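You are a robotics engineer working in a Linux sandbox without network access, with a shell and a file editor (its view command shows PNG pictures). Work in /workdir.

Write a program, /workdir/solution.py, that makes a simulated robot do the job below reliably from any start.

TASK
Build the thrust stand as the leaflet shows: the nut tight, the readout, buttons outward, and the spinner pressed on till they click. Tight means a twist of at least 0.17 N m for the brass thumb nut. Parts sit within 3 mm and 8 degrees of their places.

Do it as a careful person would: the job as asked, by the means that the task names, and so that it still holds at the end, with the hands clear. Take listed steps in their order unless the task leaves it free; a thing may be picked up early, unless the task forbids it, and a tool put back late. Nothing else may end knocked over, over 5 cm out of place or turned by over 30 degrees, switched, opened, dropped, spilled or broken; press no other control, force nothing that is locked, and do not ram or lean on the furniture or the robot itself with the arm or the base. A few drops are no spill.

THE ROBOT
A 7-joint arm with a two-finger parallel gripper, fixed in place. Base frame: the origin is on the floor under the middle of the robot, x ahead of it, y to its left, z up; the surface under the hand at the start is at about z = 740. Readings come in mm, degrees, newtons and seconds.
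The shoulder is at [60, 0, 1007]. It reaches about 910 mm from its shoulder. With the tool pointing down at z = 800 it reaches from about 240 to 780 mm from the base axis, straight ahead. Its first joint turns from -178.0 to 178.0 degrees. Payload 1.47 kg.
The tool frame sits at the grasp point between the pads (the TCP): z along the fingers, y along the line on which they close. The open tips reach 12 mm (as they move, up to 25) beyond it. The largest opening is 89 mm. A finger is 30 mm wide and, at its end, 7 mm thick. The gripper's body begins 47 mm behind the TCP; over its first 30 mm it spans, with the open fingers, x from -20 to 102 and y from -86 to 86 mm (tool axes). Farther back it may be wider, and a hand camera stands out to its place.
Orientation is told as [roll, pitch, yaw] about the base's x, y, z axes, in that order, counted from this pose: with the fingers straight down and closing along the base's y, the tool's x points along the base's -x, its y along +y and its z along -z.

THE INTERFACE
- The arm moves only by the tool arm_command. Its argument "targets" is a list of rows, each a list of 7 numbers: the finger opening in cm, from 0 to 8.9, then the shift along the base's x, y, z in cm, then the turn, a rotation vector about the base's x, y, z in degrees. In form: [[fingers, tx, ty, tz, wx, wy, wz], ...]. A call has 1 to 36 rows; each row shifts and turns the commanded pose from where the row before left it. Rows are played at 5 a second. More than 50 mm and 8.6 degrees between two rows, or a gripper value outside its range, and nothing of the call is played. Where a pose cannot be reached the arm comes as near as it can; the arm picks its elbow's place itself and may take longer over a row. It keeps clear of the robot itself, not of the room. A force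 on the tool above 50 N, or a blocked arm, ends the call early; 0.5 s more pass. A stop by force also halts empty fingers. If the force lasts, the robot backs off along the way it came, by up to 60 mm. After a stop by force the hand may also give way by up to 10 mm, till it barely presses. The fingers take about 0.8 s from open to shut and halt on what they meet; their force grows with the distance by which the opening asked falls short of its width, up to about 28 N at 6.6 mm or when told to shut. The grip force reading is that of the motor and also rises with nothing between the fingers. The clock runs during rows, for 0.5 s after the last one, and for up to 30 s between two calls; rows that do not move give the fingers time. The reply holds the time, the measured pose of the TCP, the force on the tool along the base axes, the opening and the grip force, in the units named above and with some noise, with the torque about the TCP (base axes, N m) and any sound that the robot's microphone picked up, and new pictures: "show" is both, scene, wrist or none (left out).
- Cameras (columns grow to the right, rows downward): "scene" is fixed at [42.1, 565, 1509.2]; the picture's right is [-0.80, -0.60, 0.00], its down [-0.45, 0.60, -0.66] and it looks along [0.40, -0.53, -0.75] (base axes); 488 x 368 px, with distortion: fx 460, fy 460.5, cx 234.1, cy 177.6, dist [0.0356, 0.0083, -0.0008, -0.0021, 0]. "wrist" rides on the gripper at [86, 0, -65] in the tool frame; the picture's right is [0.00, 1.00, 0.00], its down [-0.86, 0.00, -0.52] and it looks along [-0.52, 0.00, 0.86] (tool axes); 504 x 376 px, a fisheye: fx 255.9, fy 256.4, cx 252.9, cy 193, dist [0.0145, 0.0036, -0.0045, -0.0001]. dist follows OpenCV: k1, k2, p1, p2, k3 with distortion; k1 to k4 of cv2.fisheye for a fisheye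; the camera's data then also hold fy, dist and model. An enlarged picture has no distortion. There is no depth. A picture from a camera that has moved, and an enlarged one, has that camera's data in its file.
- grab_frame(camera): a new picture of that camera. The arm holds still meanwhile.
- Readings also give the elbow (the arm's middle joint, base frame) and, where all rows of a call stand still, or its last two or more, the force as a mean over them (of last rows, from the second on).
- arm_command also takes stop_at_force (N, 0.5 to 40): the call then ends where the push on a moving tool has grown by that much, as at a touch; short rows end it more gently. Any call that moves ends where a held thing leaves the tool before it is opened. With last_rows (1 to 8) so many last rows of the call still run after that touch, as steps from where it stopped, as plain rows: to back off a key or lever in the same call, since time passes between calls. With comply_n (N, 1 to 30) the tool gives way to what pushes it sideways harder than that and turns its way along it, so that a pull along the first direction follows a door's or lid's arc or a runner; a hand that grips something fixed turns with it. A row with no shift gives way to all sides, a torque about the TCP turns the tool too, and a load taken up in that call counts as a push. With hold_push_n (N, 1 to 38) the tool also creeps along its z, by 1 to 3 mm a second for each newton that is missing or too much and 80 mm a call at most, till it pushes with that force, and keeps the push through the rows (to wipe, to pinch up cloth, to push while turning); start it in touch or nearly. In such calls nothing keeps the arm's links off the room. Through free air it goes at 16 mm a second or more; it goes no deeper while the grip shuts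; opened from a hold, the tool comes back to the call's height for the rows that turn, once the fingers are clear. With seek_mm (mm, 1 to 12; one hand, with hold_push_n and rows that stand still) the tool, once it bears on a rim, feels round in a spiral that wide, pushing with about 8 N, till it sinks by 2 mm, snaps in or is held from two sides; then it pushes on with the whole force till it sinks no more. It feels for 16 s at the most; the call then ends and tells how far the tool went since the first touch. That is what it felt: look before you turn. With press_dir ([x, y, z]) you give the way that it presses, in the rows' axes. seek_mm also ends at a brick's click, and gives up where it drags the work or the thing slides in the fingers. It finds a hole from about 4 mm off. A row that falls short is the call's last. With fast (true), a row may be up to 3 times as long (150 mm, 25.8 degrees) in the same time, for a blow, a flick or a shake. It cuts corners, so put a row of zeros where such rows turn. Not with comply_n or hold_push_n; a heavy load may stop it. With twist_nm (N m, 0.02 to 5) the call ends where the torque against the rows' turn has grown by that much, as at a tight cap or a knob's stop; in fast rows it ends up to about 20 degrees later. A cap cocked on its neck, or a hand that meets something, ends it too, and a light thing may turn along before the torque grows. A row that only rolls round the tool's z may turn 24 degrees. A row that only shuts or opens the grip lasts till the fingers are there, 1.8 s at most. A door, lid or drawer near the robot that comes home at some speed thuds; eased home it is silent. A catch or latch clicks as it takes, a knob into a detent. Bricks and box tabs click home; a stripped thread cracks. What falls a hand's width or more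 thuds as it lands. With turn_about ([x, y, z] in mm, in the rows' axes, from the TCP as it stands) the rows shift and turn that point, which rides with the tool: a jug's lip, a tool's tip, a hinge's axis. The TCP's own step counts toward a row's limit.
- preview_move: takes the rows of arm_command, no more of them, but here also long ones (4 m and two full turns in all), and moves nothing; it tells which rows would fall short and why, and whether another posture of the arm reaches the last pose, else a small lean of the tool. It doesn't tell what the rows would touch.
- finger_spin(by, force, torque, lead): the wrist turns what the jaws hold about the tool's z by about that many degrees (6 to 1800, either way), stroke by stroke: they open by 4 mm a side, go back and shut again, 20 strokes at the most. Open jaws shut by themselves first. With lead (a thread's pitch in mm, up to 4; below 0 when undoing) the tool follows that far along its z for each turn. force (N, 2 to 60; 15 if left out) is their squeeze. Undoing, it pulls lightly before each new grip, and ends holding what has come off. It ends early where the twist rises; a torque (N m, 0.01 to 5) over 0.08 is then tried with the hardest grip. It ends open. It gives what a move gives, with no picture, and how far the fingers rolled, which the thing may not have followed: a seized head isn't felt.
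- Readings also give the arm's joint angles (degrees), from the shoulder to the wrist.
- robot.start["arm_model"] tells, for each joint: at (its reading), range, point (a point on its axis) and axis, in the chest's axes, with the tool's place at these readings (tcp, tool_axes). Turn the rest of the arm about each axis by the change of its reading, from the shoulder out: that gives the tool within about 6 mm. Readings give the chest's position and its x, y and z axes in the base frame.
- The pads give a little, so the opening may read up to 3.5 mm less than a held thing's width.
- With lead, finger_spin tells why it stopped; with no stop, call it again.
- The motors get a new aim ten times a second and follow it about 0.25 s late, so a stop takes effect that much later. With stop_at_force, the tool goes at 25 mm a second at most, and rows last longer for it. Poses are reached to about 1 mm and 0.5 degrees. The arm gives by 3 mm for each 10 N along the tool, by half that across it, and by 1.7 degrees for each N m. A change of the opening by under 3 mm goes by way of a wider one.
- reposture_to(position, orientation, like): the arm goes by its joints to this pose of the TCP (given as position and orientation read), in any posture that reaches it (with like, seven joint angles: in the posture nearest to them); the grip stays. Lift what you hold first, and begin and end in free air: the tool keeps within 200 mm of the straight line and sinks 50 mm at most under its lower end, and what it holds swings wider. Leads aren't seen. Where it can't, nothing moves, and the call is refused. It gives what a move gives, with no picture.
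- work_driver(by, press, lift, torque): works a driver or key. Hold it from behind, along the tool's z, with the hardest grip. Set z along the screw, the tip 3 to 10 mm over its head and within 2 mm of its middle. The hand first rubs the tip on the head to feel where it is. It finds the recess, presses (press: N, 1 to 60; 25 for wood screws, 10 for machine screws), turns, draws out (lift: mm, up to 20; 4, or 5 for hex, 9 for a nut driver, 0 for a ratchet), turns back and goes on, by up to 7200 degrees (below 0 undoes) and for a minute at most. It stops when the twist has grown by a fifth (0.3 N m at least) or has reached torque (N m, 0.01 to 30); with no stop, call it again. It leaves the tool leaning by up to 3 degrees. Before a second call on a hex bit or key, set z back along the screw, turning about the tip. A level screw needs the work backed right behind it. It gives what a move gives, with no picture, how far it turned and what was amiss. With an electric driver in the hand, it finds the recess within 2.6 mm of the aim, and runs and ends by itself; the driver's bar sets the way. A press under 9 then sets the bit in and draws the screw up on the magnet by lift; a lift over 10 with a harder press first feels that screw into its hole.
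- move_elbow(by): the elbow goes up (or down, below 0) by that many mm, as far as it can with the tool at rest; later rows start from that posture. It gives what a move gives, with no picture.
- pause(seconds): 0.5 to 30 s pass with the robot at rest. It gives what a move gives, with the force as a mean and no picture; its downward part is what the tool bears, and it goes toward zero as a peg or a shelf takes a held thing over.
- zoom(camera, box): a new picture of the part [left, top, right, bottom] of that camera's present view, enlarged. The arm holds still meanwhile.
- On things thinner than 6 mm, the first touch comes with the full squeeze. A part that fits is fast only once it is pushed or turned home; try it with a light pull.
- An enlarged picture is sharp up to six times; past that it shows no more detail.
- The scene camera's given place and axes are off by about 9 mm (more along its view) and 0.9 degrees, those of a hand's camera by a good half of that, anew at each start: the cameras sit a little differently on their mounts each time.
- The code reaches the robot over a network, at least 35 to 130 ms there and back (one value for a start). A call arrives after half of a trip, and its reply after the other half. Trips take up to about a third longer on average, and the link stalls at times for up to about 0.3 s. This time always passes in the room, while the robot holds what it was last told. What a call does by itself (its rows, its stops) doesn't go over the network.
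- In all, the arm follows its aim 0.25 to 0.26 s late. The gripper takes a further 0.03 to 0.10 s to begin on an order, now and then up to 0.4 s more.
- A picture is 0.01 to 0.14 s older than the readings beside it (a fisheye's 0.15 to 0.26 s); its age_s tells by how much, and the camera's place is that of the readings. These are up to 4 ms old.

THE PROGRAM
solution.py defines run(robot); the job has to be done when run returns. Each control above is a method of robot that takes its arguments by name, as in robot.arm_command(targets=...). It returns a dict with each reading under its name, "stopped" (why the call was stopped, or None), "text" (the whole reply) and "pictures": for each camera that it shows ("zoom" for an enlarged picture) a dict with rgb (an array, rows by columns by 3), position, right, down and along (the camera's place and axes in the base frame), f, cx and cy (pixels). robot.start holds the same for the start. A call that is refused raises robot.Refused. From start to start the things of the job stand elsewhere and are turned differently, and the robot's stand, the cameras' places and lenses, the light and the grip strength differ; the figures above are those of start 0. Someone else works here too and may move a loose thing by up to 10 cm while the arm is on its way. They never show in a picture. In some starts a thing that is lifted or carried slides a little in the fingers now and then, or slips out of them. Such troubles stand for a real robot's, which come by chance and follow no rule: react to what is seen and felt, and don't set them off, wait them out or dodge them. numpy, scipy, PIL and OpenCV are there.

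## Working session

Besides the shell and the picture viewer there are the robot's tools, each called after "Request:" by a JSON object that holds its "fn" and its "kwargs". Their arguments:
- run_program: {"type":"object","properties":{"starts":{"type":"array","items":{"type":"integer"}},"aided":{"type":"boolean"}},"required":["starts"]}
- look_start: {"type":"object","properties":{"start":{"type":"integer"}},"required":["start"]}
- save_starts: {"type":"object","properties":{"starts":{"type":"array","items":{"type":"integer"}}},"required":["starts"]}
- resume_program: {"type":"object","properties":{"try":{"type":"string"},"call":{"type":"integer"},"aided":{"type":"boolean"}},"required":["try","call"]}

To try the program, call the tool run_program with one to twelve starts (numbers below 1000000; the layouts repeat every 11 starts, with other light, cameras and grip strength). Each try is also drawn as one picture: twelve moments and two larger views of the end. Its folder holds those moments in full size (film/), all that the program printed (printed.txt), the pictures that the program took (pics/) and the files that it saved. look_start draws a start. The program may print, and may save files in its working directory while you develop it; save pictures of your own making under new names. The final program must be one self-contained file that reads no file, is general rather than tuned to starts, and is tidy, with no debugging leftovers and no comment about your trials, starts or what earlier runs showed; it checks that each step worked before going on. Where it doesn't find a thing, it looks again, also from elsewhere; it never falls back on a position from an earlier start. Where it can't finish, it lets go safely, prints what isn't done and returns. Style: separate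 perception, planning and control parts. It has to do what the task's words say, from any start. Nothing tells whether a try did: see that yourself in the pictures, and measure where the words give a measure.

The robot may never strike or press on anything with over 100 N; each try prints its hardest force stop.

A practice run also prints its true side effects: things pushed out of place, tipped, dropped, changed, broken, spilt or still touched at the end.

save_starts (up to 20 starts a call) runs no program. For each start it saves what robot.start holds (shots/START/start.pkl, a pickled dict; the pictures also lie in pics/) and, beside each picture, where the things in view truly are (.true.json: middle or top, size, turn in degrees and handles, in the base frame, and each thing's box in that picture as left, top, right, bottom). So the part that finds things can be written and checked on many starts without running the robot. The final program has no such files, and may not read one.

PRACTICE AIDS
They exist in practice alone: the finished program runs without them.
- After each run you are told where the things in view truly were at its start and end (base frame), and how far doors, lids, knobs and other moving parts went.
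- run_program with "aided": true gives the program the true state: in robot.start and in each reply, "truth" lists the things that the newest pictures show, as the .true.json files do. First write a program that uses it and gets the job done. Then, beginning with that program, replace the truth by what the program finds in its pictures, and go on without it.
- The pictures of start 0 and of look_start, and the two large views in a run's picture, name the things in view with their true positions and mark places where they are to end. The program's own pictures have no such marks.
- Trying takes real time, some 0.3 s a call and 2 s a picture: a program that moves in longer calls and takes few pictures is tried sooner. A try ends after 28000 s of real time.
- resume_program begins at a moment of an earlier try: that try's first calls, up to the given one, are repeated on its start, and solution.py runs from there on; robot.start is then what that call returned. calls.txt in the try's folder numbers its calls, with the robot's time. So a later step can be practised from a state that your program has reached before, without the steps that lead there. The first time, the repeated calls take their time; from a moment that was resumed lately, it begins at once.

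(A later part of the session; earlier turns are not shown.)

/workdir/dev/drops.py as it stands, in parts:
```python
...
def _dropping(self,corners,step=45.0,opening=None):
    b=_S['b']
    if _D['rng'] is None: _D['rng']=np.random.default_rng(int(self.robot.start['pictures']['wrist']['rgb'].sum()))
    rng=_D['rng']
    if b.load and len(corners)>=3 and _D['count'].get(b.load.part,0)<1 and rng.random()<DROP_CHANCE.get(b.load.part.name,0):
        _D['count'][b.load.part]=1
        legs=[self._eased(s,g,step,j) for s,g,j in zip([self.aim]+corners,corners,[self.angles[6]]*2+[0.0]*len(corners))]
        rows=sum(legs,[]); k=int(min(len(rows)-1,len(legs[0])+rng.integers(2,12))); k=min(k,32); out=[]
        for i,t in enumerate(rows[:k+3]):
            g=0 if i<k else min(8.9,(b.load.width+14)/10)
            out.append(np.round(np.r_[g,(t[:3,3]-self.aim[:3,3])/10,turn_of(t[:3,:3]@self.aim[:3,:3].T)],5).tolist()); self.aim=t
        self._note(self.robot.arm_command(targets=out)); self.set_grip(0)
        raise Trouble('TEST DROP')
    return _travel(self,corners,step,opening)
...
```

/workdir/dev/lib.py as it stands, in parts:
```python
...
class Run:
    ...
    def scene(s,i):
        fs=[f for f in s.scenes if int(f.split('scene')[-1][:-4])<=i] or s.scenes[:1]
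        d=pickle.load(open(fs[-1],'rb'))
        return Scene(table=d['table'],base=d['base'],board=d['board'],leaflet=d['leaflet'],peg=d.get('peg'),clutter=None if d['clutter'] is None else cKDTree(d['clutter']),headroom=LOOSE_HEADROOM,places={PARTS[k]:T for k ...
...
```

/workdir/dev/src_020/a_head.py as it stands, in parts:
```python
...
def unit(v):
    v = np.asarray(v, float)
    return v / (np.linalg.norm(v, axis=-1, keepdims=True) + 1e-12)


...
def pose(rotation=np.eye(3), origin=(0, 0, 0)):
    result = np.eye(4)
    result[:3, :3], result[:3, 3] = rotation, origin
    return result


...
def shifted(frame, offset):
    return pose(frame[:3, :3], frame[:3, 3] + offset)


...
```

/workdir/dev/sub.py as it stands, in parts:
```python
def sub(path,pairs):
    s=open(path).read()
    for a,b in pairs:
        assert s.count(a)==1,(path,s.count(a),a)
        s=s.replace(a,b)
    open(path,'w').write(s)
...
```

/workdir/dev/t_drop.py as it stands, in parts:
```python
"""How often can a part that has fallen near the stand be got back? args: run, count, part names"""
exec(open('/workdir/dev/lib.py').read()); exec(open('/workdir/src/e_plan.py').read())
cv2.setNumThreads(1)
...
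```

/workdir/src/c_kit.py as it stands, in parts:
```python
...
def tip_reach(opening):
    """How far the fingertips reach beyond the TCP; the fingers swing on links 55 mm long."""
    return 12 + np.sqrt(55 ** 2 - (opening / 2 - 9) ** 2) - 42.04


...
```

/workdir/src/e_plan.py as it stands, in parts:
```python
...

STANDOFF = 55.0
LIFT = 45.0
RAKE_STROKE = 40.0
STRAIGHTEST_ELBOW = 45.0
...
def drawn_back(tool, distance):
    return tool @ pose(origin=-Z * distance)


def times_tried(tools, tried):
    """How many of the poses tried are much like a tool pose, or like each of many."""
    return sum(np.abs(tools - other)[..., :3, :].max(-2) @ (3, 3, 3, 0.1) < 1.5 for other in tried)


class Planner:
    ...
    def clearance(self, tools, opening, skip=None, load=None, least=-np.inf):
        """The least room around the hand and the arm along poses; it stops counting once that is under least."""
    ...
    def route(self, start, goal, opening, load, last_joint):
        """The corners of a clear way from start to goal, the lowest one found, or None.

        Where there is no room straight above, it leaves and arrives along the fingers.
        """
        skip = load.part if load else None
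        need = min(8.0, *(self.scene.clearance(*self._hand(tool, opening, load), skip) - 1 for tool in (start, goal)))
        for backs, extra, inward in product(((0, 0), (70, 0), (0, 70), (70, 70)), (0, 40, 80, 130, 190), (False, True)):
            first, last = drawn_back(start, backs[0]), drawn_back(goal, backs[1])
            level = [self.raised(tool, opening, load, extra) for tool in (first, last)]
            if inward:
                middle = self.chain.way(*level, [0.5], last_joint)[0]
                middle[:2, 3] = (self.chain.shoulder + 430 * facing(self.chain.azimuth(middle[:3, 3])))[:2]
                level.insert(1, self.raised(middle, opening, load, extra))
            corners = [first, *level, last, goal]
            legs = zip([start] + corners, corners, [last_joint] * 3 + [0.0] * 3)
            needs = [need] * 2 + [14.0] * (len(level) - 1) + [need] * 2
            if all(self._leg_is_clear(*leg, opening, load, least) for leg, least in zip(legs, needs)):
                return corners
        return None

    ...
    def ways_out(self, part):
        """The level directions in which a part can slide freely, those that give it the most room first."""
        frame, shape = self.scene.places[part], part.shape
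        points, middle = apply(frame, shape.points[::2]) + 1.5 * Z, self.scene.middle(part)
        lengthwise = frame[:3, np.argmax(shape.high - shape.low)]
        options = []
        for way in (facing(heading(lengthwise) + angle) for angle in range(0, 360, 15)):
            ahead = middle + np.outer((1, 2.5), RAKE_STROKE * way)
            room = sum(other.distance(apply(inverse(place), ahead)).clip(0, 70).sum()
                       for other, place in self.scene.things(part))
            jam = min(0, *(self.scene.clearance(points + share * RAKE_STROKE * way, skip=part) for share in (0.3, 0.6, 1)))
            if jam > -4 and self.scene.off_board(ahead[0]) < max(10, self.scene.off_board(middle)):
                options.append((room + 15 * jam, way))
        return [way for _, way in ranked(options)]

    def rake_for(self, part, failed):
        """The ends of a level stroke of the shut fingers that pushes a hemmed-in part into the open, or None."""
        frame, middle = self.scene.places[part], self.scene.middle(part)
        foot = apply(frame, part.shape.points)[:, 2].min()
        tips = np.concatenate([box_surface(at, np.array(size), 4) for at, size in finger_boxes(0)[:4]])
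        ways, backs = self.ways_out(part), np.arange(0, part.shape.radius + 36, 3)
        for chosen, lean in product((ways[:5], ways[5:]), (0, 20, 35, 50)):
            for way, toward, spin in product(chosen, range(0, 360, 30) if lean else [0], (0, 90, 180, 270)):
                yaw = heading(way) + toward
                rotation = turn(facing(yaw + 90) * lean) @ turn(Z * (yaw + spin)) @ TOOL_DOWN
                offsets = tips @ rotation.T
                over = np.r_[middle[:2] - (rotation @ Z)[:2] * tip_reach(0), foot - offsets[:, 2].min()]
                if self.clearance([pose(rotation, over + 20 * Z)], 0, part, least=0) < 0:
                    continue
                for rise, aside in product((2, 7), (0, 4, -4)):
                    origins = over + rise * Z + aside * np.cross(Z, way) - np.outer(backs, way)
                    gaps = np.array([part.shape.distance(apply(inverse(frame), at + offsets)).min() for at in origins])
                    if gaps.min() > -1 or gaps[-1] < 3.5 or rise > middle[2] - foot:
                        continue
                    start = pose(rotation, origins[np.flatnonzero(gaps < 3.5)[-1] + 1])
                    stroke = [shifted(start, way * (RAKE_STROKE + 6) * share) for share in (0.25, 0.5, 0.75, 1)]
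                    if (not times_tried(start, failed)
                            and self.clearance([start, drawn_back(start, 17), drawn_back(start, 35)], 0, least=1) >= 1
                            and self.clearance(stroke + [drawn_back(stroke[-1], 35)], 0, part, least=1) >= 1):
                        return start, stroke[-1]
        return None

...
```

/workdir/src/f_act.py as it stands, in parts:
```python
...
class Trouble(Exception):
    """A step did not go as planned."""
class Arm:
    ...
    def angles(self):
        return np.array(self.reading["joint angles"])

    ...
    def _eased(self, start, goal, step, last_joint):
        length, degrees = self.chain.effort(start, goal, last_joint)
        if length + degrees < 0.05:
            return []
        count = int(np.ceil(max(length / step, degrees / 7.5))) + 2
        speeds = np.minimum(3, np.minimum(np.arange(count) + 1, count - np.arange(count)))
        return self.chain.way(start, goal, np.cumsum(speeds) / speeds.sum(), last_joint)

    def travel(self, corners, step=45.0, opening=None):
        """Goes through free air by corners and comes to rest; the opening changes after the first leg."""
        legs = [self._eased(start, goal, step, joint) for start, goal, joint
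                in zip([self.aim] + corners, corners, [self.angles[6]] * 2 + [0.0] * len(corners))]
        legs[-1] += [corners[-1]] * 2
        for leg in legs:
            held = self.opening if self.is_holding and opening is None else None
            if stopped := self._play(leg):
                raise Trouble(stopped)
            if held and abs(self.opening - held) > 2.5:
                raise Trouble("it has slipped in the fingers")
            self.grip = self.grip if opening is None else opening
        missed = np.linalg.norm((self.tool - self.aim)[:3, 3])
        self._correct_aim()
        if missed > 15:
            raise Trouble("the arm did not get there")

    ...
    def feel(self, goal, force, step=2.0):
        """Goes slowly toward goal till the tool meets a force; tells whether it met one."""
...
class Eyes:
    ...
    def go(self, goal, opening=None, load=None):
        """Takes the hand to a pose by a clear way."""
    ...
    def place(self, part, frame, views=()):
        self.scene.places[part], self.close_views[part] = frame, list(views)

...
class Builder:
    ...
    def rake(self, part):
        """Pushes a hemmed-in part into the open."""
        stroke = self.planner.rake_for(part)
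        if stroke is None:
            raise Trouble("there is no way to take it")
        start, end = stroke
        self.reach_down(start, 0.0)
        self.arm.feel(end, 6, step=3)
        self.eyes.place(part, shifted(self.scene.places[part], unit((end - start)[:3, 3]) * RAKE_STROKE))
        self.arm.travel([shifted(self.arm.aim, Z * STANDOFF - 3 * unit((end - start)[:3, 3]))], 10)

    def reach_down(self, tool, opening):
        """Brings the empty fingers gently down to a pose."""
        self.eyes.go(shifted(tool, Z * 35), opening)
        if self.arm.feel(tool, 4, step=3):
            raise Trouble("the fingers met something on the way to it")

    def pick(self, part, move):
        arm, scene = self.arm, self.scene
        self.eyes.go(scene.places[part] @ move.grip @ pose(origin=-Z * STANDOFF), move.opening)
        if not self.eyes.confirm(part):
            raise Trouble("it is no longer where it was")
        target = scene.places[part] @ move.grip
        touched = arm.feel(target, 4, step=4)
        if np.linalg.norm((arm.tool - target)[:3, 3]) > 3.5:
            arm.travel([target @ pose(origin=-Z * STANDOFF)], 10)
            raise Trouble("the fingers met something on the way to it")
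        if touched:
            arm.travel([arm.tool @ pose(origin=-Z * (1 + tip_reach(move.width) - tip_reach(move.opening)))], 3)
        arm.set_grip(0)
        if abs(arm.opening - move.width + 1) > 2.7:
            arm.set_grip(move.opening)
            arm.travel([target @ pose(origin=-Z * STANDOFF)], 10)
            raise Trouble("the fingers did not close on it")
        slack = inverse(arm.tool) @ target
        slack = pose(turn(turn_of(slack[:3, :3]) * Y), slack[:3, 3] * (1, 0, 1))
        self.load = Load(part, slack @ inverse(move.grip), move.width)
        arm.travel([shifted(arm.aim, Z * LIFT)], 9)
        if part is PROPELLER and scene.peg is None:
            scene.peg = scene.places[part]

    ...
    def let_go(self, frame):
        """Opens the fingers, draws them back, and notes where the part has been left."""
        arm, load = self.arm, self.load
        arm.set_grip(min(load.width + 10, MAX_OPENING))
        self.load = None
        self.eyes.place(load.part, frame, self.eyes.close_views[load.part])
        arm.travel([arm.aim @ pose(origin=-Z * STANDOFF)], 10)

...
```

```bash
cd /workdir && sed -n 340,670p src/d_see.py
```

```text
        return np.sqrt(best)

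    def peaks(self, scores, apart, least):
        """The (score, point) of the local maxima of scores, the highest first."""
        scores, size = np.float32(scores), 2 * int(apart / self.STEP) + 1
        top = (scores >= cv2.dilate(scores, np.ones((size, size), np.uint8))) & (scores > least)
        return ranked(zip(scores[top], self.points[top]))


def nearest_views(views, point, count, blockers=()):
    """Up to count views that show a point, those that show it best first."""
    around = point + grid(12, 12)
    merits = [(view.sees(around, blockers).mean() * view.scale(point), index) for index, view in enumerate(views)]
    return [views[index] for merit, index in ranked(merits)[:count] if merit > 0]


def find_base(views, table):
    """The pose of the base, found by its blue plate in a view that shows all of it, or None."""
    floor, fits = Floor(views, table + 23), []
    for _, spot in floor.peaks(floor.colour("blue", 45), 100, 0.2)[:2]:
        near = nearest_views(views, spot, 4)
        starts = [pose(turn(Z * yaw), (spot[0], spot[1], table + BOARD_THICKNESS)) for yaw in range(0, 360, 6)]
        frame = ranked(best_shift(BASE, start, near, 4, grid(36, 4)) for start in starts)[0][1]
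        frame = refine(BASE, frame, near, (9, 7, 5, 4), LEVEL)
        if any(view.sees(apply(frame, BASE.points)).mean() > 0.85 for view in near):
            fits.append((quality(BASE, frame, near, blur=3), frame))
    fits = ranked(fits)
    return fits[0][1] if fits and fits[0][0] > 0.25 else None


def settle_flat(shape, frame, z, views, blockers):
    """The (quality, pose) of a big thing that stands level at a height, near a pose."""
    frame = shifted(frame, Z * (z - frame[2, 3]))
    turns = [turned_about(frame, apply(frame, shape.middle), turn(Z * yaw)) for yaw in (-2, -1, 0, 1, 2)]
    frame = ranked(best_shift(shape, start, views, 2.5, grid(20, 2.5), blockers) for start in turns)[0][1]
    frame = refine(shape, frame, views, (5, 3, 2), SLIDING, blockers=blockers)
    return quality(shape, frame, views, blockers, blur=2), frame


def find_flat(shape, starts, views, reach, blockers):
    """The (quality, pose) of a big thing that stands level within reach of one of the starts."""
    results = ranked(best_shift(shape, start, views, 7, grid(reach, 9), blockers) for start in starts)
    return ranked(settle_flat(shape, frame, frame[2, 3], views, blockers) for _, frame in results[:3])[0]


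def find_board(views, base):
    starts = [base @ pose(turn(Z * yaw)) for yaw in range(-12, 13, 3)]
    return find_flat(BOARD, starts, views, 90, [(BASE, base)])[1]


def find_leaflet(views, base):
    """The pose of the leaflet, which leans behind the board, or None."""
    places = product(range(-20, 21, 4), (-120, 0, 120))
    starts = [base @ pose(turn(Z * yaw), (x, 250, -BOARD_THICKNESS)) for yaw, x in places]
    score, frame = find_flat(LEAFLET, starts, views, 100, ())
    return frame if score > 0.2 else None


def find_clutter(views, table, blockers):
    """The points of the table that are covered by coloured things too big to be parts of the kit."""
    floor = Floor(views, table + CLUTTER_HEIGHT / 2, blockers)
    cover = floor.mean(lambda view, _: view.colours[:COLOURS.index("blue")].max(0))
    discs = [cv2.getStructuringElement(cv2.MORPH_ELLIPSE, (size, size)) for size in (3, 13)]
    mask = cv2.morphologyEx((cover > 0.4).astype(np.uint8), cv2.MORPH_CLOSE, discs[0])
    for contour in cv2.findContours(mask, cv2.RETR_EXTERNAL, cv2.CHAIN_APPROX_SIMPLE)[0]:
        cv2.drawContours(mask, [contour], 0, 1, cv2.FILLED)
    points = floor.points[cv2.morphologyEx(mask, cv2.MORPH_OPEN, discs[1]) > 0]
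    return cKDTree(points[:, :2]) if len(points) else None


def likely_spots(part, floor, scene):
    """The (score, point) where a part may lie, the likeliest first: by its colour, else by its outline."""
    size = part.shape.high - part.shape.low
    if part.colour == "white":
        scores = floor.mean(lambda view, scale: view.bumps(size[0] / 2 * scale))
    elif part.colour:
        scores = floor.colour(part.colour, 0.5 * part.shape.radius)
    else:
        scores = floor.bars(size[0], size[1] - 1)
    return floor.peaks(scores * scene.plausibility(floor.points), 20, 0.03)


def resting(shape, up, yaw, point):
    """The pose of a shape that lies with its direction up on top, its middle over a point of a surface."""
    rotation = turn(Z * yaw) @ aligning(up, Z)
    middle = rotation @ shape.middle
    return pose(rotation, (point[0] - middle[0], point[1] - middle[1], point[2] - (shape.points @ up).min()))


def rest_of(part, frame):
    """The direction of the part, in its own frame, that would be on top if it lay level."""
    up = frame[2, :3]
    if part.turns == 0 and abs(up[2]) < 0.7:
        return unit(up * (1, 1, 0))
    return max((X, -X, Y, -Y, Z, -Z), key=lambda direction: direction @ up)


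def levelled(part, frame):
    """The pose turned about the part's middle till it lies level."""
    return turned_about(frame, apply(frame, part.shape.middle), aligning(frame[:3, :3] @ rest_of(part, frame), Z))


def rough_poses(part, point, levels, views, reach, blockers, rests):
    """(Agreement, pose) of a part that rests on one of levels within reach of a point, the best first."""
    shape, results = part.shape, []
    blur = float(np.clip(shape.radius / 9, 1.5, 3))
    shifts = grid(reach, 1.3 * blur, np.subtract(levels, levels[0]))
    for up in rests:
        span = 360 if abs(up[2]) < 0.99 else 360 / part.turns if part.turns else 1
        for yaw in np.arange(0, span, 10 if shape.radius > 25 else 15):
            frame = resting(shape, up, yaw, (point[0], point[1], levels[0]))
            results.append(best_shift(shape, frame, views, blur, shifts, blockers))
    return ranked(results)


def polish(part, frame, views, blockers, reaches=(3, 2, 1.3, 0.8, 0.8)):
    """Fits a part both level and freely, and gives the quality and pose of the one that the views bear out."""
    free = refine(part.shape, frame, views, reaches, blockers=blockers)
    level = refine(part.shape, levelled(part, free), views, reaches[1:], LEVEL, blockers=blockers)
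    free_quality, level_quality = (quality(part.shape, fit, views, blockers) for fit in (free, level))
    return (free_quality, free) if free_quality > level_quality + 0.05 else (level_quality, level)


def best_lean(shape, frame, views, blockers):
    """The best (agreement, pose) that is reached by leaning and shifting a pose step by step."""
    blur = float(np.clip(shape.radius / 15, 1, 1.5))
    shifts = grid(3.5 * blur, 1.2 * blur, np.arange(-3, 4) * 1.2 * blur)
    best = (0.0, frame)
    for _ in range(3):
        leans = [turned_about(best[1], apply(best[1], shape.middle), turn(lean)) for lean in grid(12, 12)]
        before, best = best, ranked(best_shift(shape, lean, views, blur, shifts, blockers) for lean in leans)[0]
        if best[0] < 1.05 * before[0] or np.allclose(best[1][:3, :3], before[1][:3, :3]):
            break
    return best


def exact_pose(part, rough, views, blockers):
    """The best (quality, pose) that grows out of rough poses when the part may also lie aslant."""
    seeds = []
    for _, frame in rough:
        if len(seeds) < 4 and all(np.linalg.norm(turn_of(frame[:3, :3] @ s[:3, :3].T)) > 25 for s in seeds):
            seeds.append(frame)
    fits = ranked(best_lean(part.shape, seed, views, blockers) for seed in seeds)
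    return ranked(polish(part, frame, views, blockers) for score, frame in fits if score >= 0.75 * fits[0][0])[0]


def right_way_round(part, fit, views, scene):
    """The best (quality, pose) among a fit and its half turns, for a part whose body looks alike both ways."""
    fits = [fit]
    for axis in () if part.core is None else (X, Y, Z) if part.turns == 1 else (X,):
        twin = nudged(fit[1], np.r_[0, 0, 0, 180 * axis], part.core * Z)
        score, frame = polish(part, twin, views, scene.things(part), (2, 1.3, 0.8))
        fits.append((score - 0.02, frame))
    return ranked((score * (not scene.is_sunk(part, frame)), frame) for score, frame in fits)[0]


@dataclass
class Scene:
    """What is known of the work place.

    places holds the poses of the parts that have been seen; headroom is the height over the table that
    the hand keeps on its way, for the sake of what has not been seen or has been moved since.
    """
    table: float = TABLE_HEIGHT
    base: np.ndarray = None
    board: np.ndarray = None
    leaflet: np.ndarray = None
    peg: np.ndarray = None
    clutter: cKDTree = None
    headroom: float = UNKNOWN_HEADROOM
    places: dict = field(default_factory=dict)
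    fitted: list = field(default_factory=list)

    def things(self, skip=None):
        """The (shape, pose) of all that stands on the board or the table."""
        things = [(BASE, self.base), (LEAFLET, self.leaflet), (PEG, self.peg)]
        things += [(part.shape, frame) for part, frame in self.places.items() if part is not skip]
        return [thing for thing in things if thing[1] is not None]

    def middle(self, part):
        return apply(self.places[part], part.shape.middle)

    def plausibility(self, points):
        """How likely a loose part is to lie at points: less so on the base, and far from the board."""
        on_base = (np.abs(apply(inverse(self.base), points)[..., :2]) < BASE.high[:2]).all(-1)
        return np.where(on_base, 0.7, 1) / (1 + (self.off_board(points).clip(0) / 200) ** 2)

    def off_board(self, points):
        """How far points lie beyond the board's border, below 0 on the board."""
        return (np.abs(apply(inverse(self.board), points)[..., :2]) - np.divide(BOARD_SIZE, 2)).max(-1)

    def levels(self, part, point, radius):
        """The heights at which a part may rest within radius of a point."""
        if self.is_over_seat(part, point, 12) and point[2] > self.seats(part)[0][2, 3]:
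            return list(self.seats(part)[0][2, 3] + np.arange(0, part.entry + 2, 4.0))
        decks = [(other.shape, self.places[other], 20.0) for other in (CELL, READOUT) if other in self.fitted]
        levels, covered = [], False
        for shape, frame, top in decks + [(BASE, self.base, BASE_THICKNESS), (BOARD, self.board, 0.0)]:
            outside = np.max(np.abs(apply(inverse(frame), point) - shape.middle)[:2] - (shape.high - shape.middle)[:2])
            if outside < radius and not covered:
                levels.append(frame[2, 3] + top)
            covered |= outside < -radius
        return levels + [self.table] * (not covered)

    def over_levels(self, part, frame):
        """How far a part's lowest point is over each of the levels on which it may rest."""
        lowest = apply(frame, part.shape.points)[:, 2].min()
        return [lowest - level for level in self.levels(part, apply(frame, part.shape.middle), part.shape.radius)]

    def is_sunk(self, part, frame):
        """Whether a pose has a part deep in the ground or in what has been built."""
        built = [(other.shape, self.places[other]) for other in self.fitted if other is not part]
        depths = [shape.distance(apply(inverse(place) @ frame, part.shape.points)).min()
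                  for shape, place in built + [(BASE, self.base)]]
        return min(*depths, max(self.over_levels(part, frame))) < -5

    def clearance(self, points, radii=0.0, skip=None):
        """The least room, up to FAR, between balls and all but the part skip.

        The table and the board count as a little farther off, since a light touch of them does no harm.
        """
        radii = np.broadcast_to(radii, len(points))
        least = min(FAR, (points[:, 2] - radii).min() - self.table + GROUND_ALLOWANCE)
        for shape, frame in self.things(skip) + [(BOARD, self.board)] * (self.board is not None):
            local = apply(inverse(frame), points)
            near = np.maximum(shape.low - local, local - shape.high).max(1) < FAR + radii
            if near.any():
                room = (shape.distance(local[near]) - radii[near]).min()
                least = min(least, room + GROUND_ALLOWANCE * (shape is BOARD))
        above = points[:, 2] - radii - self.table - CLUTTER_HEIGHT
        low = above < FAR
        if self.clutter is not None and low.any():
            aside = self.clutter.query(points[low, :2], distance_upper_bound=FAR + LINK_RADIUS)[0] - radii[low]
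            least = min(least, np.maximum(aside, above[low]).min())
        return float(least)

    def seats(self, part):
        """The poses at which a part sits right, on its parent as that was last seen."""
        carrier = self.base if part.parent is None else self.places[part.parent]
        rotation = carrier[:3, :3] if part.turns == 4 else self.base[:3, :3]
        count = part.turns or 12
        return [pose(rotation @ turn(Z * 360 * index / count), apply(carrier, part.place)) for index in range(count)]

    def is_over_seat(self, part, point, within):
        """Whether a point is over or under the middle of a part's seat, once that seat has been built."""
        if part.parent is not None and part.parent not in self.fitted:
            return False
        return np.linalg.norm((apply(self.seats(part)[0], part.shape.middle) - point)[:2]) < within

    def nearest_seat(self, part, frame):
        return min(self.seats(part), key=lambda seat: angle_between(seat[:3, 0], frame[:3, 0]))

    def misfit(self, part):
        """How far a part is from its seat: sideways, upward, in degrees of tilt and in degrees of twist."""
        frame = self.places[part]
        seat = self.nearest_seat(part, frame)
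        offset, twist = (frame - seat)[:3, 3], angle_between(frame[:3, 0], seat[:3, 0]) * (part.turns > 0)
        return float(np.linalg.norm(offset[:2])), float(offset[2]), angle_between(frame[:3, 2], Z), twist

    def is_taken(self, point, part):
        """Whether a known thing that could be mistaken for a part stands at a point."""
        if self.clutter is not None and self.clutter.query(point[:2])[0] < 10:
            return True
        unlike = [other.shape for other in self.fitted if part.colour and other.colour != part.colour]
        return any(shape.distance(apply(inverse(frame), [point - 8 * Z]))[0] < 6
                   for shape, frame in self.things(part) if shape is not BASE and shape not in unlike)


def sight_part(part, floor, scene, tried=()):
    """The (merit, pose) of the best match for a part in wide views, away from the points tried."""
    def is_new(point):
        return all(np.linalg.norm((point - other)[:2]) > 15 + 0.3 * part.shape.radius for other in tried)

    spots = (found for found in likely_spots(part, floor, scene) if is_new(found[1]))
    spots = list(islice((found for found in spots if not scene.is_taken(found[1], part)), 4))
    best = (0.0, None)
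    for score, spot in spots:
        views, trust = nearest_views(floor.views, spot, 3, scene.things(part)), np.sqrt(score / spots[0][0])
        merit, frame = fit_part(part, spot, 10 + 0.35 * part.shape.radius, views, scene, 0.75 * best[0] / trust)
        if trust * merit > best[0] and is_new(apply(frame, part.shape.middle)):
            best = trust * merit, frame
        if best[0] > SURE:
            break
    return best


def fit_part(part, point, reach, views, scene, least=0.0):
    """The best (quality, pose) of a part that rests within reach of a point; it is tried upright first."""
    blockers, levels = scene.things(part), scene.levels(part, point, part.shape.radius + reach)
    best = (0.0, None)
    for rests in (part.rests[:1], part.rests[1:]):
        rough = rough_poses(part, point, levels, views, reach, blockers, rests)
        if rough and rough[0][0] > max(least, 0.75 * best[0], 0.12):
            fit = exact_pose(part, rough, views, blockers)
            fit = right_way_round(part, fit, views, scene) if scene.is_sunk(part, fit[1]) else fit
            best = fit if fit[0] > 1.1 * best[0] else best
        if best[0] > SURE and angle_between(best[1][:3, 2], Z) < 1:
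            break
    return best


def grounded(part, frame, views, scene):
    """The pose of a loose part, set exactly on the level that it stands on."""
    gap, lean = min(scene.over_levels(part, frame), key=abs), angle_between(frame[2, :3], rest_of(part, frame))
    if abs(gap) > 2.5 or lean > 0.5 or scene.is_over_seat(part, apply(frame, part.shape.middle), 12):
        return frame
    return refine(part.shape, shifted(frame, -gap * Z), views, (1.3, 0.8, 0.8), SLIDING, blockers=scene.things(part))


def held_pose(part, expected, view, anywhere=False):
    """The (quality, pose) of a part between the pads that has sagged a little, or that may have slid anywhere.

    One view hardly tells a shift along the line of sight, so a small shift is put down to gravity.
    """
    shape, across = part.shape, view.tool[:3, 1]
    ahead = unit(np.cross(across, Z))
    axes, pad = np.c_[ahead, across, np.cross(ahead, across)], apply(view.tool, Z * 18)
    if anywhere:
        starts = [turned_about(expected, pad, turn(across * angle)) for angle in range(-30, 31, 3)]
        shifts = grid(18, 1.2)[:, [0, 2, 1]]
    else:
        starts = [expected @ pose(turn(Z * angle)) for angle in (range(-12, 13, 2) if part is PROPELLER else [0])]
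        shifts = np.outer(np.arange(-6, 2.1, 0.5), Z)
    start = ranked(best_shift(shape, start, [view], 1.0, shifts @ axes.T) for start in starts)[0][1]
    stiffness = np.array([0.05 if anywhere else 8.0, 0.5, 0.05, 0.5, 0.1, 0.5])
    fit = refine(shape, start, [view], (2, 1.5, 1.5, 1.2, 1, 1), stiffness, axes)
    return quality(shape, fit, [view]), fit
```

```bash
cd /workdir && cat > /tmp/e1.py <<'EOF'
exec(open('dev/sub.py').read())
sub('src/f_act.py',[
("        if length + degrees < 0.05:\n","        if length + degrees < 2:\n"),
('''the opening changes after the first leg."""''','''the opening changes after the second leg."""'''),
("[self.angles[6]] * 2 + [0.0] * len(corners))]","[self.angles[6]] * 3 + [0.0] * len(corners))]"),
("        for leg in legs:\n            held =","        for index, leg in enumerate(legs):\n            self.grip = opening if index > 1 and opening is not None else self.grip\n            held ="),
("            self.grip = self.grip if opening is None else opening\n",""),
('''        stroke = self.planner.rake_for(part)
''','''        stroke = self.planner.rake_for(part, self.failed_grips)
'''),
('''        start, end = stroke
        self.reach_down(start, 0.0)
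        self.arm.feel(end, 6, step=3)
        self.eyes.place(part, shifted(self.scene.places[part], unit((end - start)[:3, 3]) * RAKE_STROKE))
        self.arm.travel([shifted(self.arm.aim, Z * STANDOFF - 3 * unit((end - start)[:3, 3]))], 10)
''','''        (start, end), way = stroke, unit((stroke[1] - stroke[0])[:3, 3])
        self.failed_grips.append(start)
        self.reach_down(start, 0.0)
        self.arm.feel(end, 6, step=3)
        self.eyes.place(part, shifted(self.scene.places[part], way * RAKE_STROKE))
        self.arm.travel([drawn_back(shifted(self.arm.aim, -2 * way), SHORT_STANDOFF)], 10)
'''),
("        self.eyes.go(shifted(tool, Z * 35), opening)\n","        self.eyes.go(drawn_back(tool, SHORT_STANDOFF), opening)\n"),
("self.eyes.go(scene.places[part] @ move.grip @ pose(origin=-Z * STANDOFF), move.opening)","self.eyes.go(drawn_back(scene.places[part] @ move.grip, STANDOFF), move.opening)"),
('''            arm.travel([target @ pose(origin=-Z * STANDOFF)], 10)
            raise Trouble("the fingers met''','''            arm.travel([drawn_back(target, STANDOFF)], 10)
            raise Trouble("the fingers met'''),
('''            arm.travel([target @ pose(origin=-Z * STANDOFF)], 10)
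            raise Trouble("the fingers did''','''            arm.travel([drawn_back(target, STANDOFF)], 10)
            raise Trouble("the fingers did'''),
("arm.travel([arm.tool @ pose(origin=-Z * (1 + tip_reach(move.width) - tip_reach(move.opening)))], 3)","arm.travel([drawn_back(arm.tool, 1 + tip_reach(move.width) - tip_reach(move.opening))], 3)"),
("arm.travel([arm.aim @ pose(origin=-Z * STANDOFF)], 10)","arm.travel([drawn_back(arm.aim, STANDOFF)], 10)"),
])
sub('src/e_plan.py',[
("STANDOFF = 55.0\n","STANDOFF = 55.0\nSHORT_STANDOFF = 35.0\n"),
("            corners = [first, *level, last, goal]\n","            corners = [first, *level, last] + [goal] * (backs[1] > 0)\n"),
('''            jam = min(0, *(self.scene.clearance(points + share * RAKE_STROKE * way, skip=part) for share in (0.3, 0.6, 1)))
''','''            jam = min(0, *(self.scene.clearance(points + RAKE_STROKE * way * k / 3, skip=part) for k in (1, 2, 3)))
'''),
('''                    if (not times_tried(start, failed)
                            and self.clearance([start, drawn_back(start, 17), drawn_back(start, 35)], 0, least=1) >= 1
                            and self.clearance(stroke + [drawn_back(stroke[-1], 35)], 0, part, least=1) >= 1):
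''','''                    way_in = [drawn_back(start, SHORT_STANDOFF * share) for share in (0, 0.5, 1)]
                    way_on = stroke + [drawn_back(stroke[-1], SHORT_STANDOFF)]
                    if (not times_tried(start, failed) and self.clearance(way_in, 0, least=1) >= 1
                            and self.clearance(way_on, 0, part, least=1) >= 1):
'''),
])
sub('dev/drops.py',[("[self.angles[6]]*2","[self.angles[6]]*3"),("len(legs[0])+","len(legs[0])+len(legs[1])+")])
EOF
python3 /tmp/e1.py && awk 'length>120{print FILENAME": "FNR}' src/*.py; sh dev/build.sh dev dev/drops.py; rm -rf dev/src_022; cp -r src dev/src_022; ls runs
```

```text
002_start1
003_start0
004_start0
005_start0
006_start0
007_start0
008_start0
008_start1
008_start10
008_start2
008_start3
008_start4
008_start5
008_start6
008_start7
008_start8
008_start9
009_start0
010_start0
011_start0
012_start0
013_start0
014_start0
015_start1
015_start2
015_start3
015_start4
016_start1
016_start2
016_start6
016_start7
017_start7
018_start0
018_start2
018_start4
018_start8
019_start10
019_start3
019_start5
019_start9
020_start11
020_start15
020_start16
020_start19
021_start0
```

```bash
cd /workdir && OMP_NUM_THREADS=1 timeout 500 python3 dev/t_plan.py 0 3 2>&1 | tail -30
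```

```text
start 0
start 3
   motor post  down w22/40 r723 tilt 8->8 up [-0.  0.  1.] q [ 27.  58.   0.  56.   5.  59. -38.] -> [ 45.  31.   0. 105.  -0.  37.   0.] 0.4 4 0.1
   motor post  FIT  w22/40 r599 tilt 0->0 up [0. 0. 1.] q [45. 35.  0. 95. -0. 50.  0.] -> [ 22.  23.   0. 106.  -0.  51.  21.] 0.5 5 0.3
```

Request:
{"fn": "run_program", "kwargs": {"starts": [22,26,30,34]}}

```text
start 22: the program ran to its end; ended at 1297 s after 454 calls; force stops 0; side effects: none; picture: runs/022_start22/film.png
truly, at the start (base frame, mm): thrust stand base middle [450.0, 139.0, 778.0], turned -89.0 degrees; load cell middle [329.0, 239.0, 761.0], turned -110.0 degrees; motor post middle [348.0, 49.0, 783.0], turned 127.0 degrees; test motor middle [356.0, 126.0, 776.0], turned -88.0 degrees; green test propeller middle [542.0, -40.0, 757.0], turned -74.0 degrees; brass thumb nut middle [347.0, 376.0, 755.0], turned -140.0 degrees; spinner cap middle [480.0, -99.0, 760.0], turned 123.0 degrees; readout module middle [568.0, 170.0, 758.0], turned -97.0 degrees; grey work board middle [480.0, 139.0, 749.0], turned -89.0 degrees; thrust stand leaflet middle [763.0, 102.0, 873.0], turned -93.0 degrees
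truly, at the end (base frame, mm): thrust stand base middle [450.0, 139.0, 778.0], turned -89.0 degrees; load cell middle [472.0, 148.0, 791.0], turned -90.0 degrees; motor post middle [377.0, 129.0, 759.0], turned 99.0 degrees; test motor middle [347.0, 147.0, 776.0], turned -32.0 degrees; green test propeller middle [542.0, -40.0, 757.0], turned -74.0 degrees; brass thumb nut middle [472.0, 179.0, 803.0], turned -139.0 degrees; spinner cap middle [480.0, -99.0, 760.0], turned 123.0 degrees; readout module middle [416.0, 159.0, 776.0], turned -89.0 degrees; grey work board middle [480.0, 139.0, 749.0], turned -89.0 degrees; thrust stand leaflet middle [763.0, 102.0, 873.0], turned -93.0 degrees
load cell: TEST DROP
motor post: TEST DROP
motor post: there is no way to take it
motor post: there is no way to take it
motor post: there is no way to take it
motor post: there is no way to take it
motor post: there is no way to take it
motor post: there is no way to take it
motor post: there is no way to take it
motor post: there is no way to take it
motor post: there is no way to take it
motor post: there is no way to take it
motor post: there is no way to take it
motor post: there is no way to take it
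motor post: there is no way to take it
motor post: there is no way to take it
motor post: there is no way to take it
Stopped: the motor post would not go on.
Not done: motor post, motor, propeller, spinner

start 26: the program ran to its end; ended at 1057 s after 551 calls; force stops 0; side effects: none; picture: runs/022_start26/film.png
truly, at the start (base frame, mm): thrust stand base middle [483.0, 261.0, 778.0], turned -91.0 degrees; load cell middle [580.0, 489.0, 763.0], turned -70.0 degrees; motor post middle [467.0, 444.0, 783.0], turned 2.0 degrees; test motor middle [387.0, 421.0, 776.0], turned 35.0 degrees; green test propeller middle [568.0, 79.0, 757.0], turned -76.0 degrees; brass thumb nut middle [650.0, 401.0, 755.0], turned -27.0 degrees; spinner cap middle [474.0, 371.0, 760.0], turned 4.0 degrees; readout module middle [448.0, 537.0, 756.0], turned 58.0 degrees; grey work board middle [513.0, 260.0, 749.0], turned -91.0 degrees
truly, at the end (base frame, mm): thrust stand base middle [483.0, 261.0, 778.0], turned -91.0 degrees; load cell middle [505.0, 268.0, 791.0], turned -91.0 degrees; motor post middle [467.0, 445.0, 783.0], turned 2.0 degrees; test motor middle [387.0, 421.0, 776.0], turned 34.0 degrees; green test propeller middle [568.0, 79.0, 757.0], turned -76.0 degrees; brass thumb nut middle [633.0, 238.0, 755.0], turned 90.0 degrees; spinner cap middle [498.0, 355.0, 757.0], turned 78.0 degrees; readout module middle [449.0, 282.0, 776.0], turned -91.0 degrees; thrust stand leaflet middle [812.0, 337.0, 873.0], turned -88.0 degrees; grey work board middle [513.0, 260.0, 749.0], turned -91.0 degrees
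readout: TEST DROP
thumb nut: TEST DROP
Stopped: the thumb nut would not go on.
Not done: thumb nut, motor post, motor, propeller, spinner

start 30: the program ran to its end; ended at 1106 s after 501 calls; force stops 0; side effects: none; picture: runs/022_start30/film.png
truly, at the start (base frame, mm): thrust stand base middle [440.0, 135.0, 778.0], turned -90.0 degrees; load cell middle [349.0, 332.0, 763.0], turned 77.0 degrees; motor post middle [634.0, 205.0, 775.0], turned -171.0 degrees; test motor middle [332.0, 204.0, 776.0], turned -54.0 degrees; green test propeller middle [530.0, -45.0, 757.0], turned -75.0 degrees; brass thumb nut middle [565.0, 367.0, 755.0], turned -17.0 degrees; spinner cap middle [446.0, -18.0, 760.0], turned 103.0 degrees; readout module middle [372.0, 429.0, 750.0], turned -137.0 degrees; grey work board middle [470.0, 135.0, 749.0], turned -90.0 degrees
truly, at the end (base frame, mm): thrust stand base middle [440.0, 135.0, 778.0], turned -90.0 degrees; load cell middle [462.0, 143.0, 791.0], turned -90.0 degrees; motor post middle [462.0, 111.0, 831.0], turned -90.0 degrees; test motor middle [462.0, 111.0, 884.0], turned 0.0 degrees; green test propeller middle [462.0, 111.0, 899.0], turned -90.0 degrees; brass thumb nut middle [462.0, 175.0, 803.0], turned -136.0 degrees; spinner cap middle [462.0, 111.0, 917.0], turned 134.0 degrees; readout module middle [406.0, 155.0, 776.0], turned -90.0 degrees; grey work board middle [470.0, 135.0, 749.0], turned -90.0 degrees; thrust stand leaflet middle [792.0, 83.0, 873.0], turned -82.0 degrees
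readout: TEST DROP
motor: TEST DROP
motor: the fingers did not close on it
motor: the fingers did not close on it
propeller: TEST DROP
The thrust stand is built.

start 34: the program ran to its end; ended at 1346 s after 621 calls; force stops 0; side effects: none; picture: runs/022_start34/film.png
truly, at the start (base frame, mm): thrust stand base middle [530.0, 181.0, 778.0], turned -92.0 degrees; load cell middle [412.0, 133.0, 763.0], turned -135.0 degrees; motor post middle [640.0, 424.0, 783.0], turned 135.0 degrees; test motor middle [688.0, -63.0, 776.0], turned 119.0 degrees; green test propeller middle [612.0, -2.0, 757.0], turned -77.0 degrees; brass thumb nut middle [722.0, 300.0, 747.0], turned 30.0 degrees; spinner cap middle [564.0, -115.0, 752.0], turned -14.0 degrees; readout module middle [433.0, 430.0, 758.0], turned -77.0 degrees; folded orange t-shirt middle [553.0, -265.0, 771.0], turned -89.0 degrees; folded orange t-shirt middle [562.0, -272.0, 750.0], turned -91.0 degrees; grey work board middle [560.0, 180.0, 749.0], turned -92.0 degrees
truly, at the end (base frame, mm): thrust stand base middle [530.0, 181.0, 778.0], turned -92.0 degrees; load cell middle [552.0, 189.0, 791.0], turned -92.0 degrees; motor post middle [550.0, 157.0, 831.0], turned 87.0 degrees; test motor middle [550.0, 157.0, 884.0], turned -3.0 degrees; green test propeller middle [550.0, 156.0, 899.0], turned -92.0 degrees; brass thumb nut middle [553.0, 220.0, 803.0], turned -158.0 degrees; spinner cap middle [550.0, 157.0, 917.0], turned -167.0 degrees; readout module middle [496.0, 203.0, 776.0], turned -92.0 degrees; grey work board middle [560.0, 180.0, 749.0], turned -92.0 degrees; thrust stand leaflet middle [880.0, 131.0, 873.0], turned -98.0 degrees
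readout: TEST DROP
readout: stopped in row 13: the held thing left the tool; the commanded pose is now the measured one
thumb nut: TEST DROP
thumb nut: stopped in row 11: the held thing left the tool; the commanded pose is now the measured one
motor post: TEST DROP
motor: TEST DROP
spinner: TEST DROP
The thrust stand is built.
```

```bash
cd /workdir; cut -c1-220 runs/022_start22/log.txt | tail -75
```

```text
[1400   896 #305] overlook 4
[1420   909 #315]  sight motor 0.39 [348.5 126.7 746.7   1.5  12.3   2.3] 309
[1425   909 #315]  sight motor post 0.54 [400.9  71.9 778.  -80.  -47.7   9.4] 309
[1445   927 #321] inspect motor post [401.   71.1 779.5 -79.4 -49.7   8. ] [0.71 0.67] [318, 321] 
[1461   940 #327] inspect motor [357.6 125.6 747.8  -0.   -0.    2.1] [0.61 0.66] [324, 327] 
[1462   940 #327] move NONE
[1462   940 #327] RAKE motor post
[1473   952 #330]    feel False err [-0.14 -0.03 -0.56] F [-0.3, 0.6, 0.5] w 0.1 
[1478   954 #331]    feel True  F [-1.7, -0.6, 0.0] w 0.1 
[1511   974 #342] inspect motor post [ 381.4  110.   758.8 -137.   -90.  -143.8] [0.32 0.32 0.29] [336, 339, 342] 
[1512   974 #342] move NONE
[1512   974 #342] RAKE motor post
[1565   974 #342] TROUBLE there is no way to take it g bring
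[1598  1017 #349] inspect motor post [ 370.8   50.5  758.8 -132.4  -90.    35.6] [0.66 0.63] [346, 349] 
[1599  1017 #349] move NONE
[1599  1017 #349] RAKE motor post
[1639  1017 #349] TROUBLE there is no way to take it g bring
[1674  1059 #356] inspect motor post [ 370.8   50.6  758.8   64.1  -90.  -161. ] [0.63 0.61] [353, 356] 
[1675  1059 #356] move NONE
[1675  1059 #356] RAKE motor post
[1734  1095 #359]    feel False err [-0.27  0.53  0.44] F [0.6, -0.3, -0.6] w 0.2 
[1742  1099 #360]    feel False err [-1.08  1.26  0.44] F [-0.6, -1.3, 0.6] w 0.2 
[1761  1113 #368] inspect motor post [375.1  93.5 758.8 -22.4 -90.  -72.5] [0.61 0.62] [365, 368] 
[1763  1113 #368] move NONE
[1763  1113 #368] RAKE motor post
[1763  1113 #368] TROUBLE there is no way to take it g bring
[1780  1130 #375] inspect motor post [ 375.1   93.5  758.8 -157.6  -90.    62.6] [0.64 0.6 ] [372, 375] 
[1782  1130 #375] move NONE
[1782  1130 #375] RAKE motor post
[1782  1130 #375] TROUBLE there is no way to take it g bring
[1798  1144 #382] inspect motor post [ 375.2   93.3  758.8 -126.4  -90.    31.6] [0.63 0.62] [379, 382] 
[1800  1144 #382] move NONE
[1800  1144 #382] RAKE motor post
[1800  1144 #382] TROUBLE there is no way to take it g bring
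[1815  1159 #389] inspect motor post [375.3  93.5 758.8 -70.2 -90.  -24.6] [0.65 0.62] [386, 389] 
[1817  1159 #389] move NONE
[1817  1159 #389] RAKE motor post
[1818  1159 #389] TROUBLE there is no way to take it g bring
[1833  1174 #396] inspect motor post [374.9  93.4 758.8  -4.8 -90.  -90.2] [0.6  0.63] [393, 396] 
[1834  1174 #396] move NONE
[1834  1174 #396] RAKE motor post
[1835  1174 #396] TROUBLE there is no way to take it g bring
[1851  1188 #403] inspect motor post [ 375.3   93.6  758.8 -111.   -90.    16.1] [0.63 0.61] [400, 403] 
[1853  1188 #403] move NONE
[1853  1188 #403] RAKE motor post
[1853  1188 #403] TROUBLE there is no way to take it g bring
[1869  1203 #410] inspect motor post [ 374.9   93.4  758.8   17.4  -90.  -112.4] [0.6  0.63] [407, 410] 
[1871  1203 #410] move NONE
[1871  1203 #410] RAKE motor post
[1872  1203 #410] TROUBLE there is no way to take it g bring
[1890  1218 #417] inspect motor post [ 375.2   93.6  758.8   46.4  -90.  -141.2] [0.61 0.59] [414, 417] 
[1891  1218 #417] move NONE
[1891  1218 #417] RAKE motor post
[1892  1218 #417] TROUBLE there is no way to take it g bring
[1909  1232 #424] inspect motor post [ 375.1   93.5  758.8   71.5  -90.  -166.4] [0.61 0.62] [421, 424] 
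[1911  1232 #424] move NONE
[1911  1232 #424] RAKE motor post
[1911  1232 #424] TROUBLE there is no way to take it g bring
[1928  1247 #431] inspect motor post [375.3  93.5 758.8  -0.5 -90.  -94.2] [0.62 0.6 ] [428, 431] 
[1930  1247 #431] move NONE
[1930  1247 #431] RAKE motor post
[1930  1247 #431] TROUBLE there is no way to take it g bring
[1946  1262 #438] inspect motor post [ 375.2   93.5  758.8    9.3  -90.  -104.2] [0.59 0.6 ] [435, 438] 
[1948  1262 #438] move NONE
[1948  1262 #438] RAKE motor post
[1948  1262 #438] TROUBLE there is no way to take it g bring
[1964  1276 #445] inspect motor post [ 375.2   93.5  758.8 -106.3  -90.    11.4] [0.62 0.62] [442, 445] 
[1966  1276 #445] move NONE
[1966  1276 #445] RAKE motor post
[1966  1276 #445] TROUBLE there is no way to take it g bring
[1982  1291 #452] inspect motor post [375.3  93.4 758.8 -31.  -90.  -63.9] [0.6  0.63] [449, 452] 
[1984  1291 #452] move NONE
[1984  1291 #452] RAKE motor post
[1984  1291 #452] TROUBLE there is no way to take it g bring
[1987  1296 #453] TROUBLE the motor post would not go on run <module>
```

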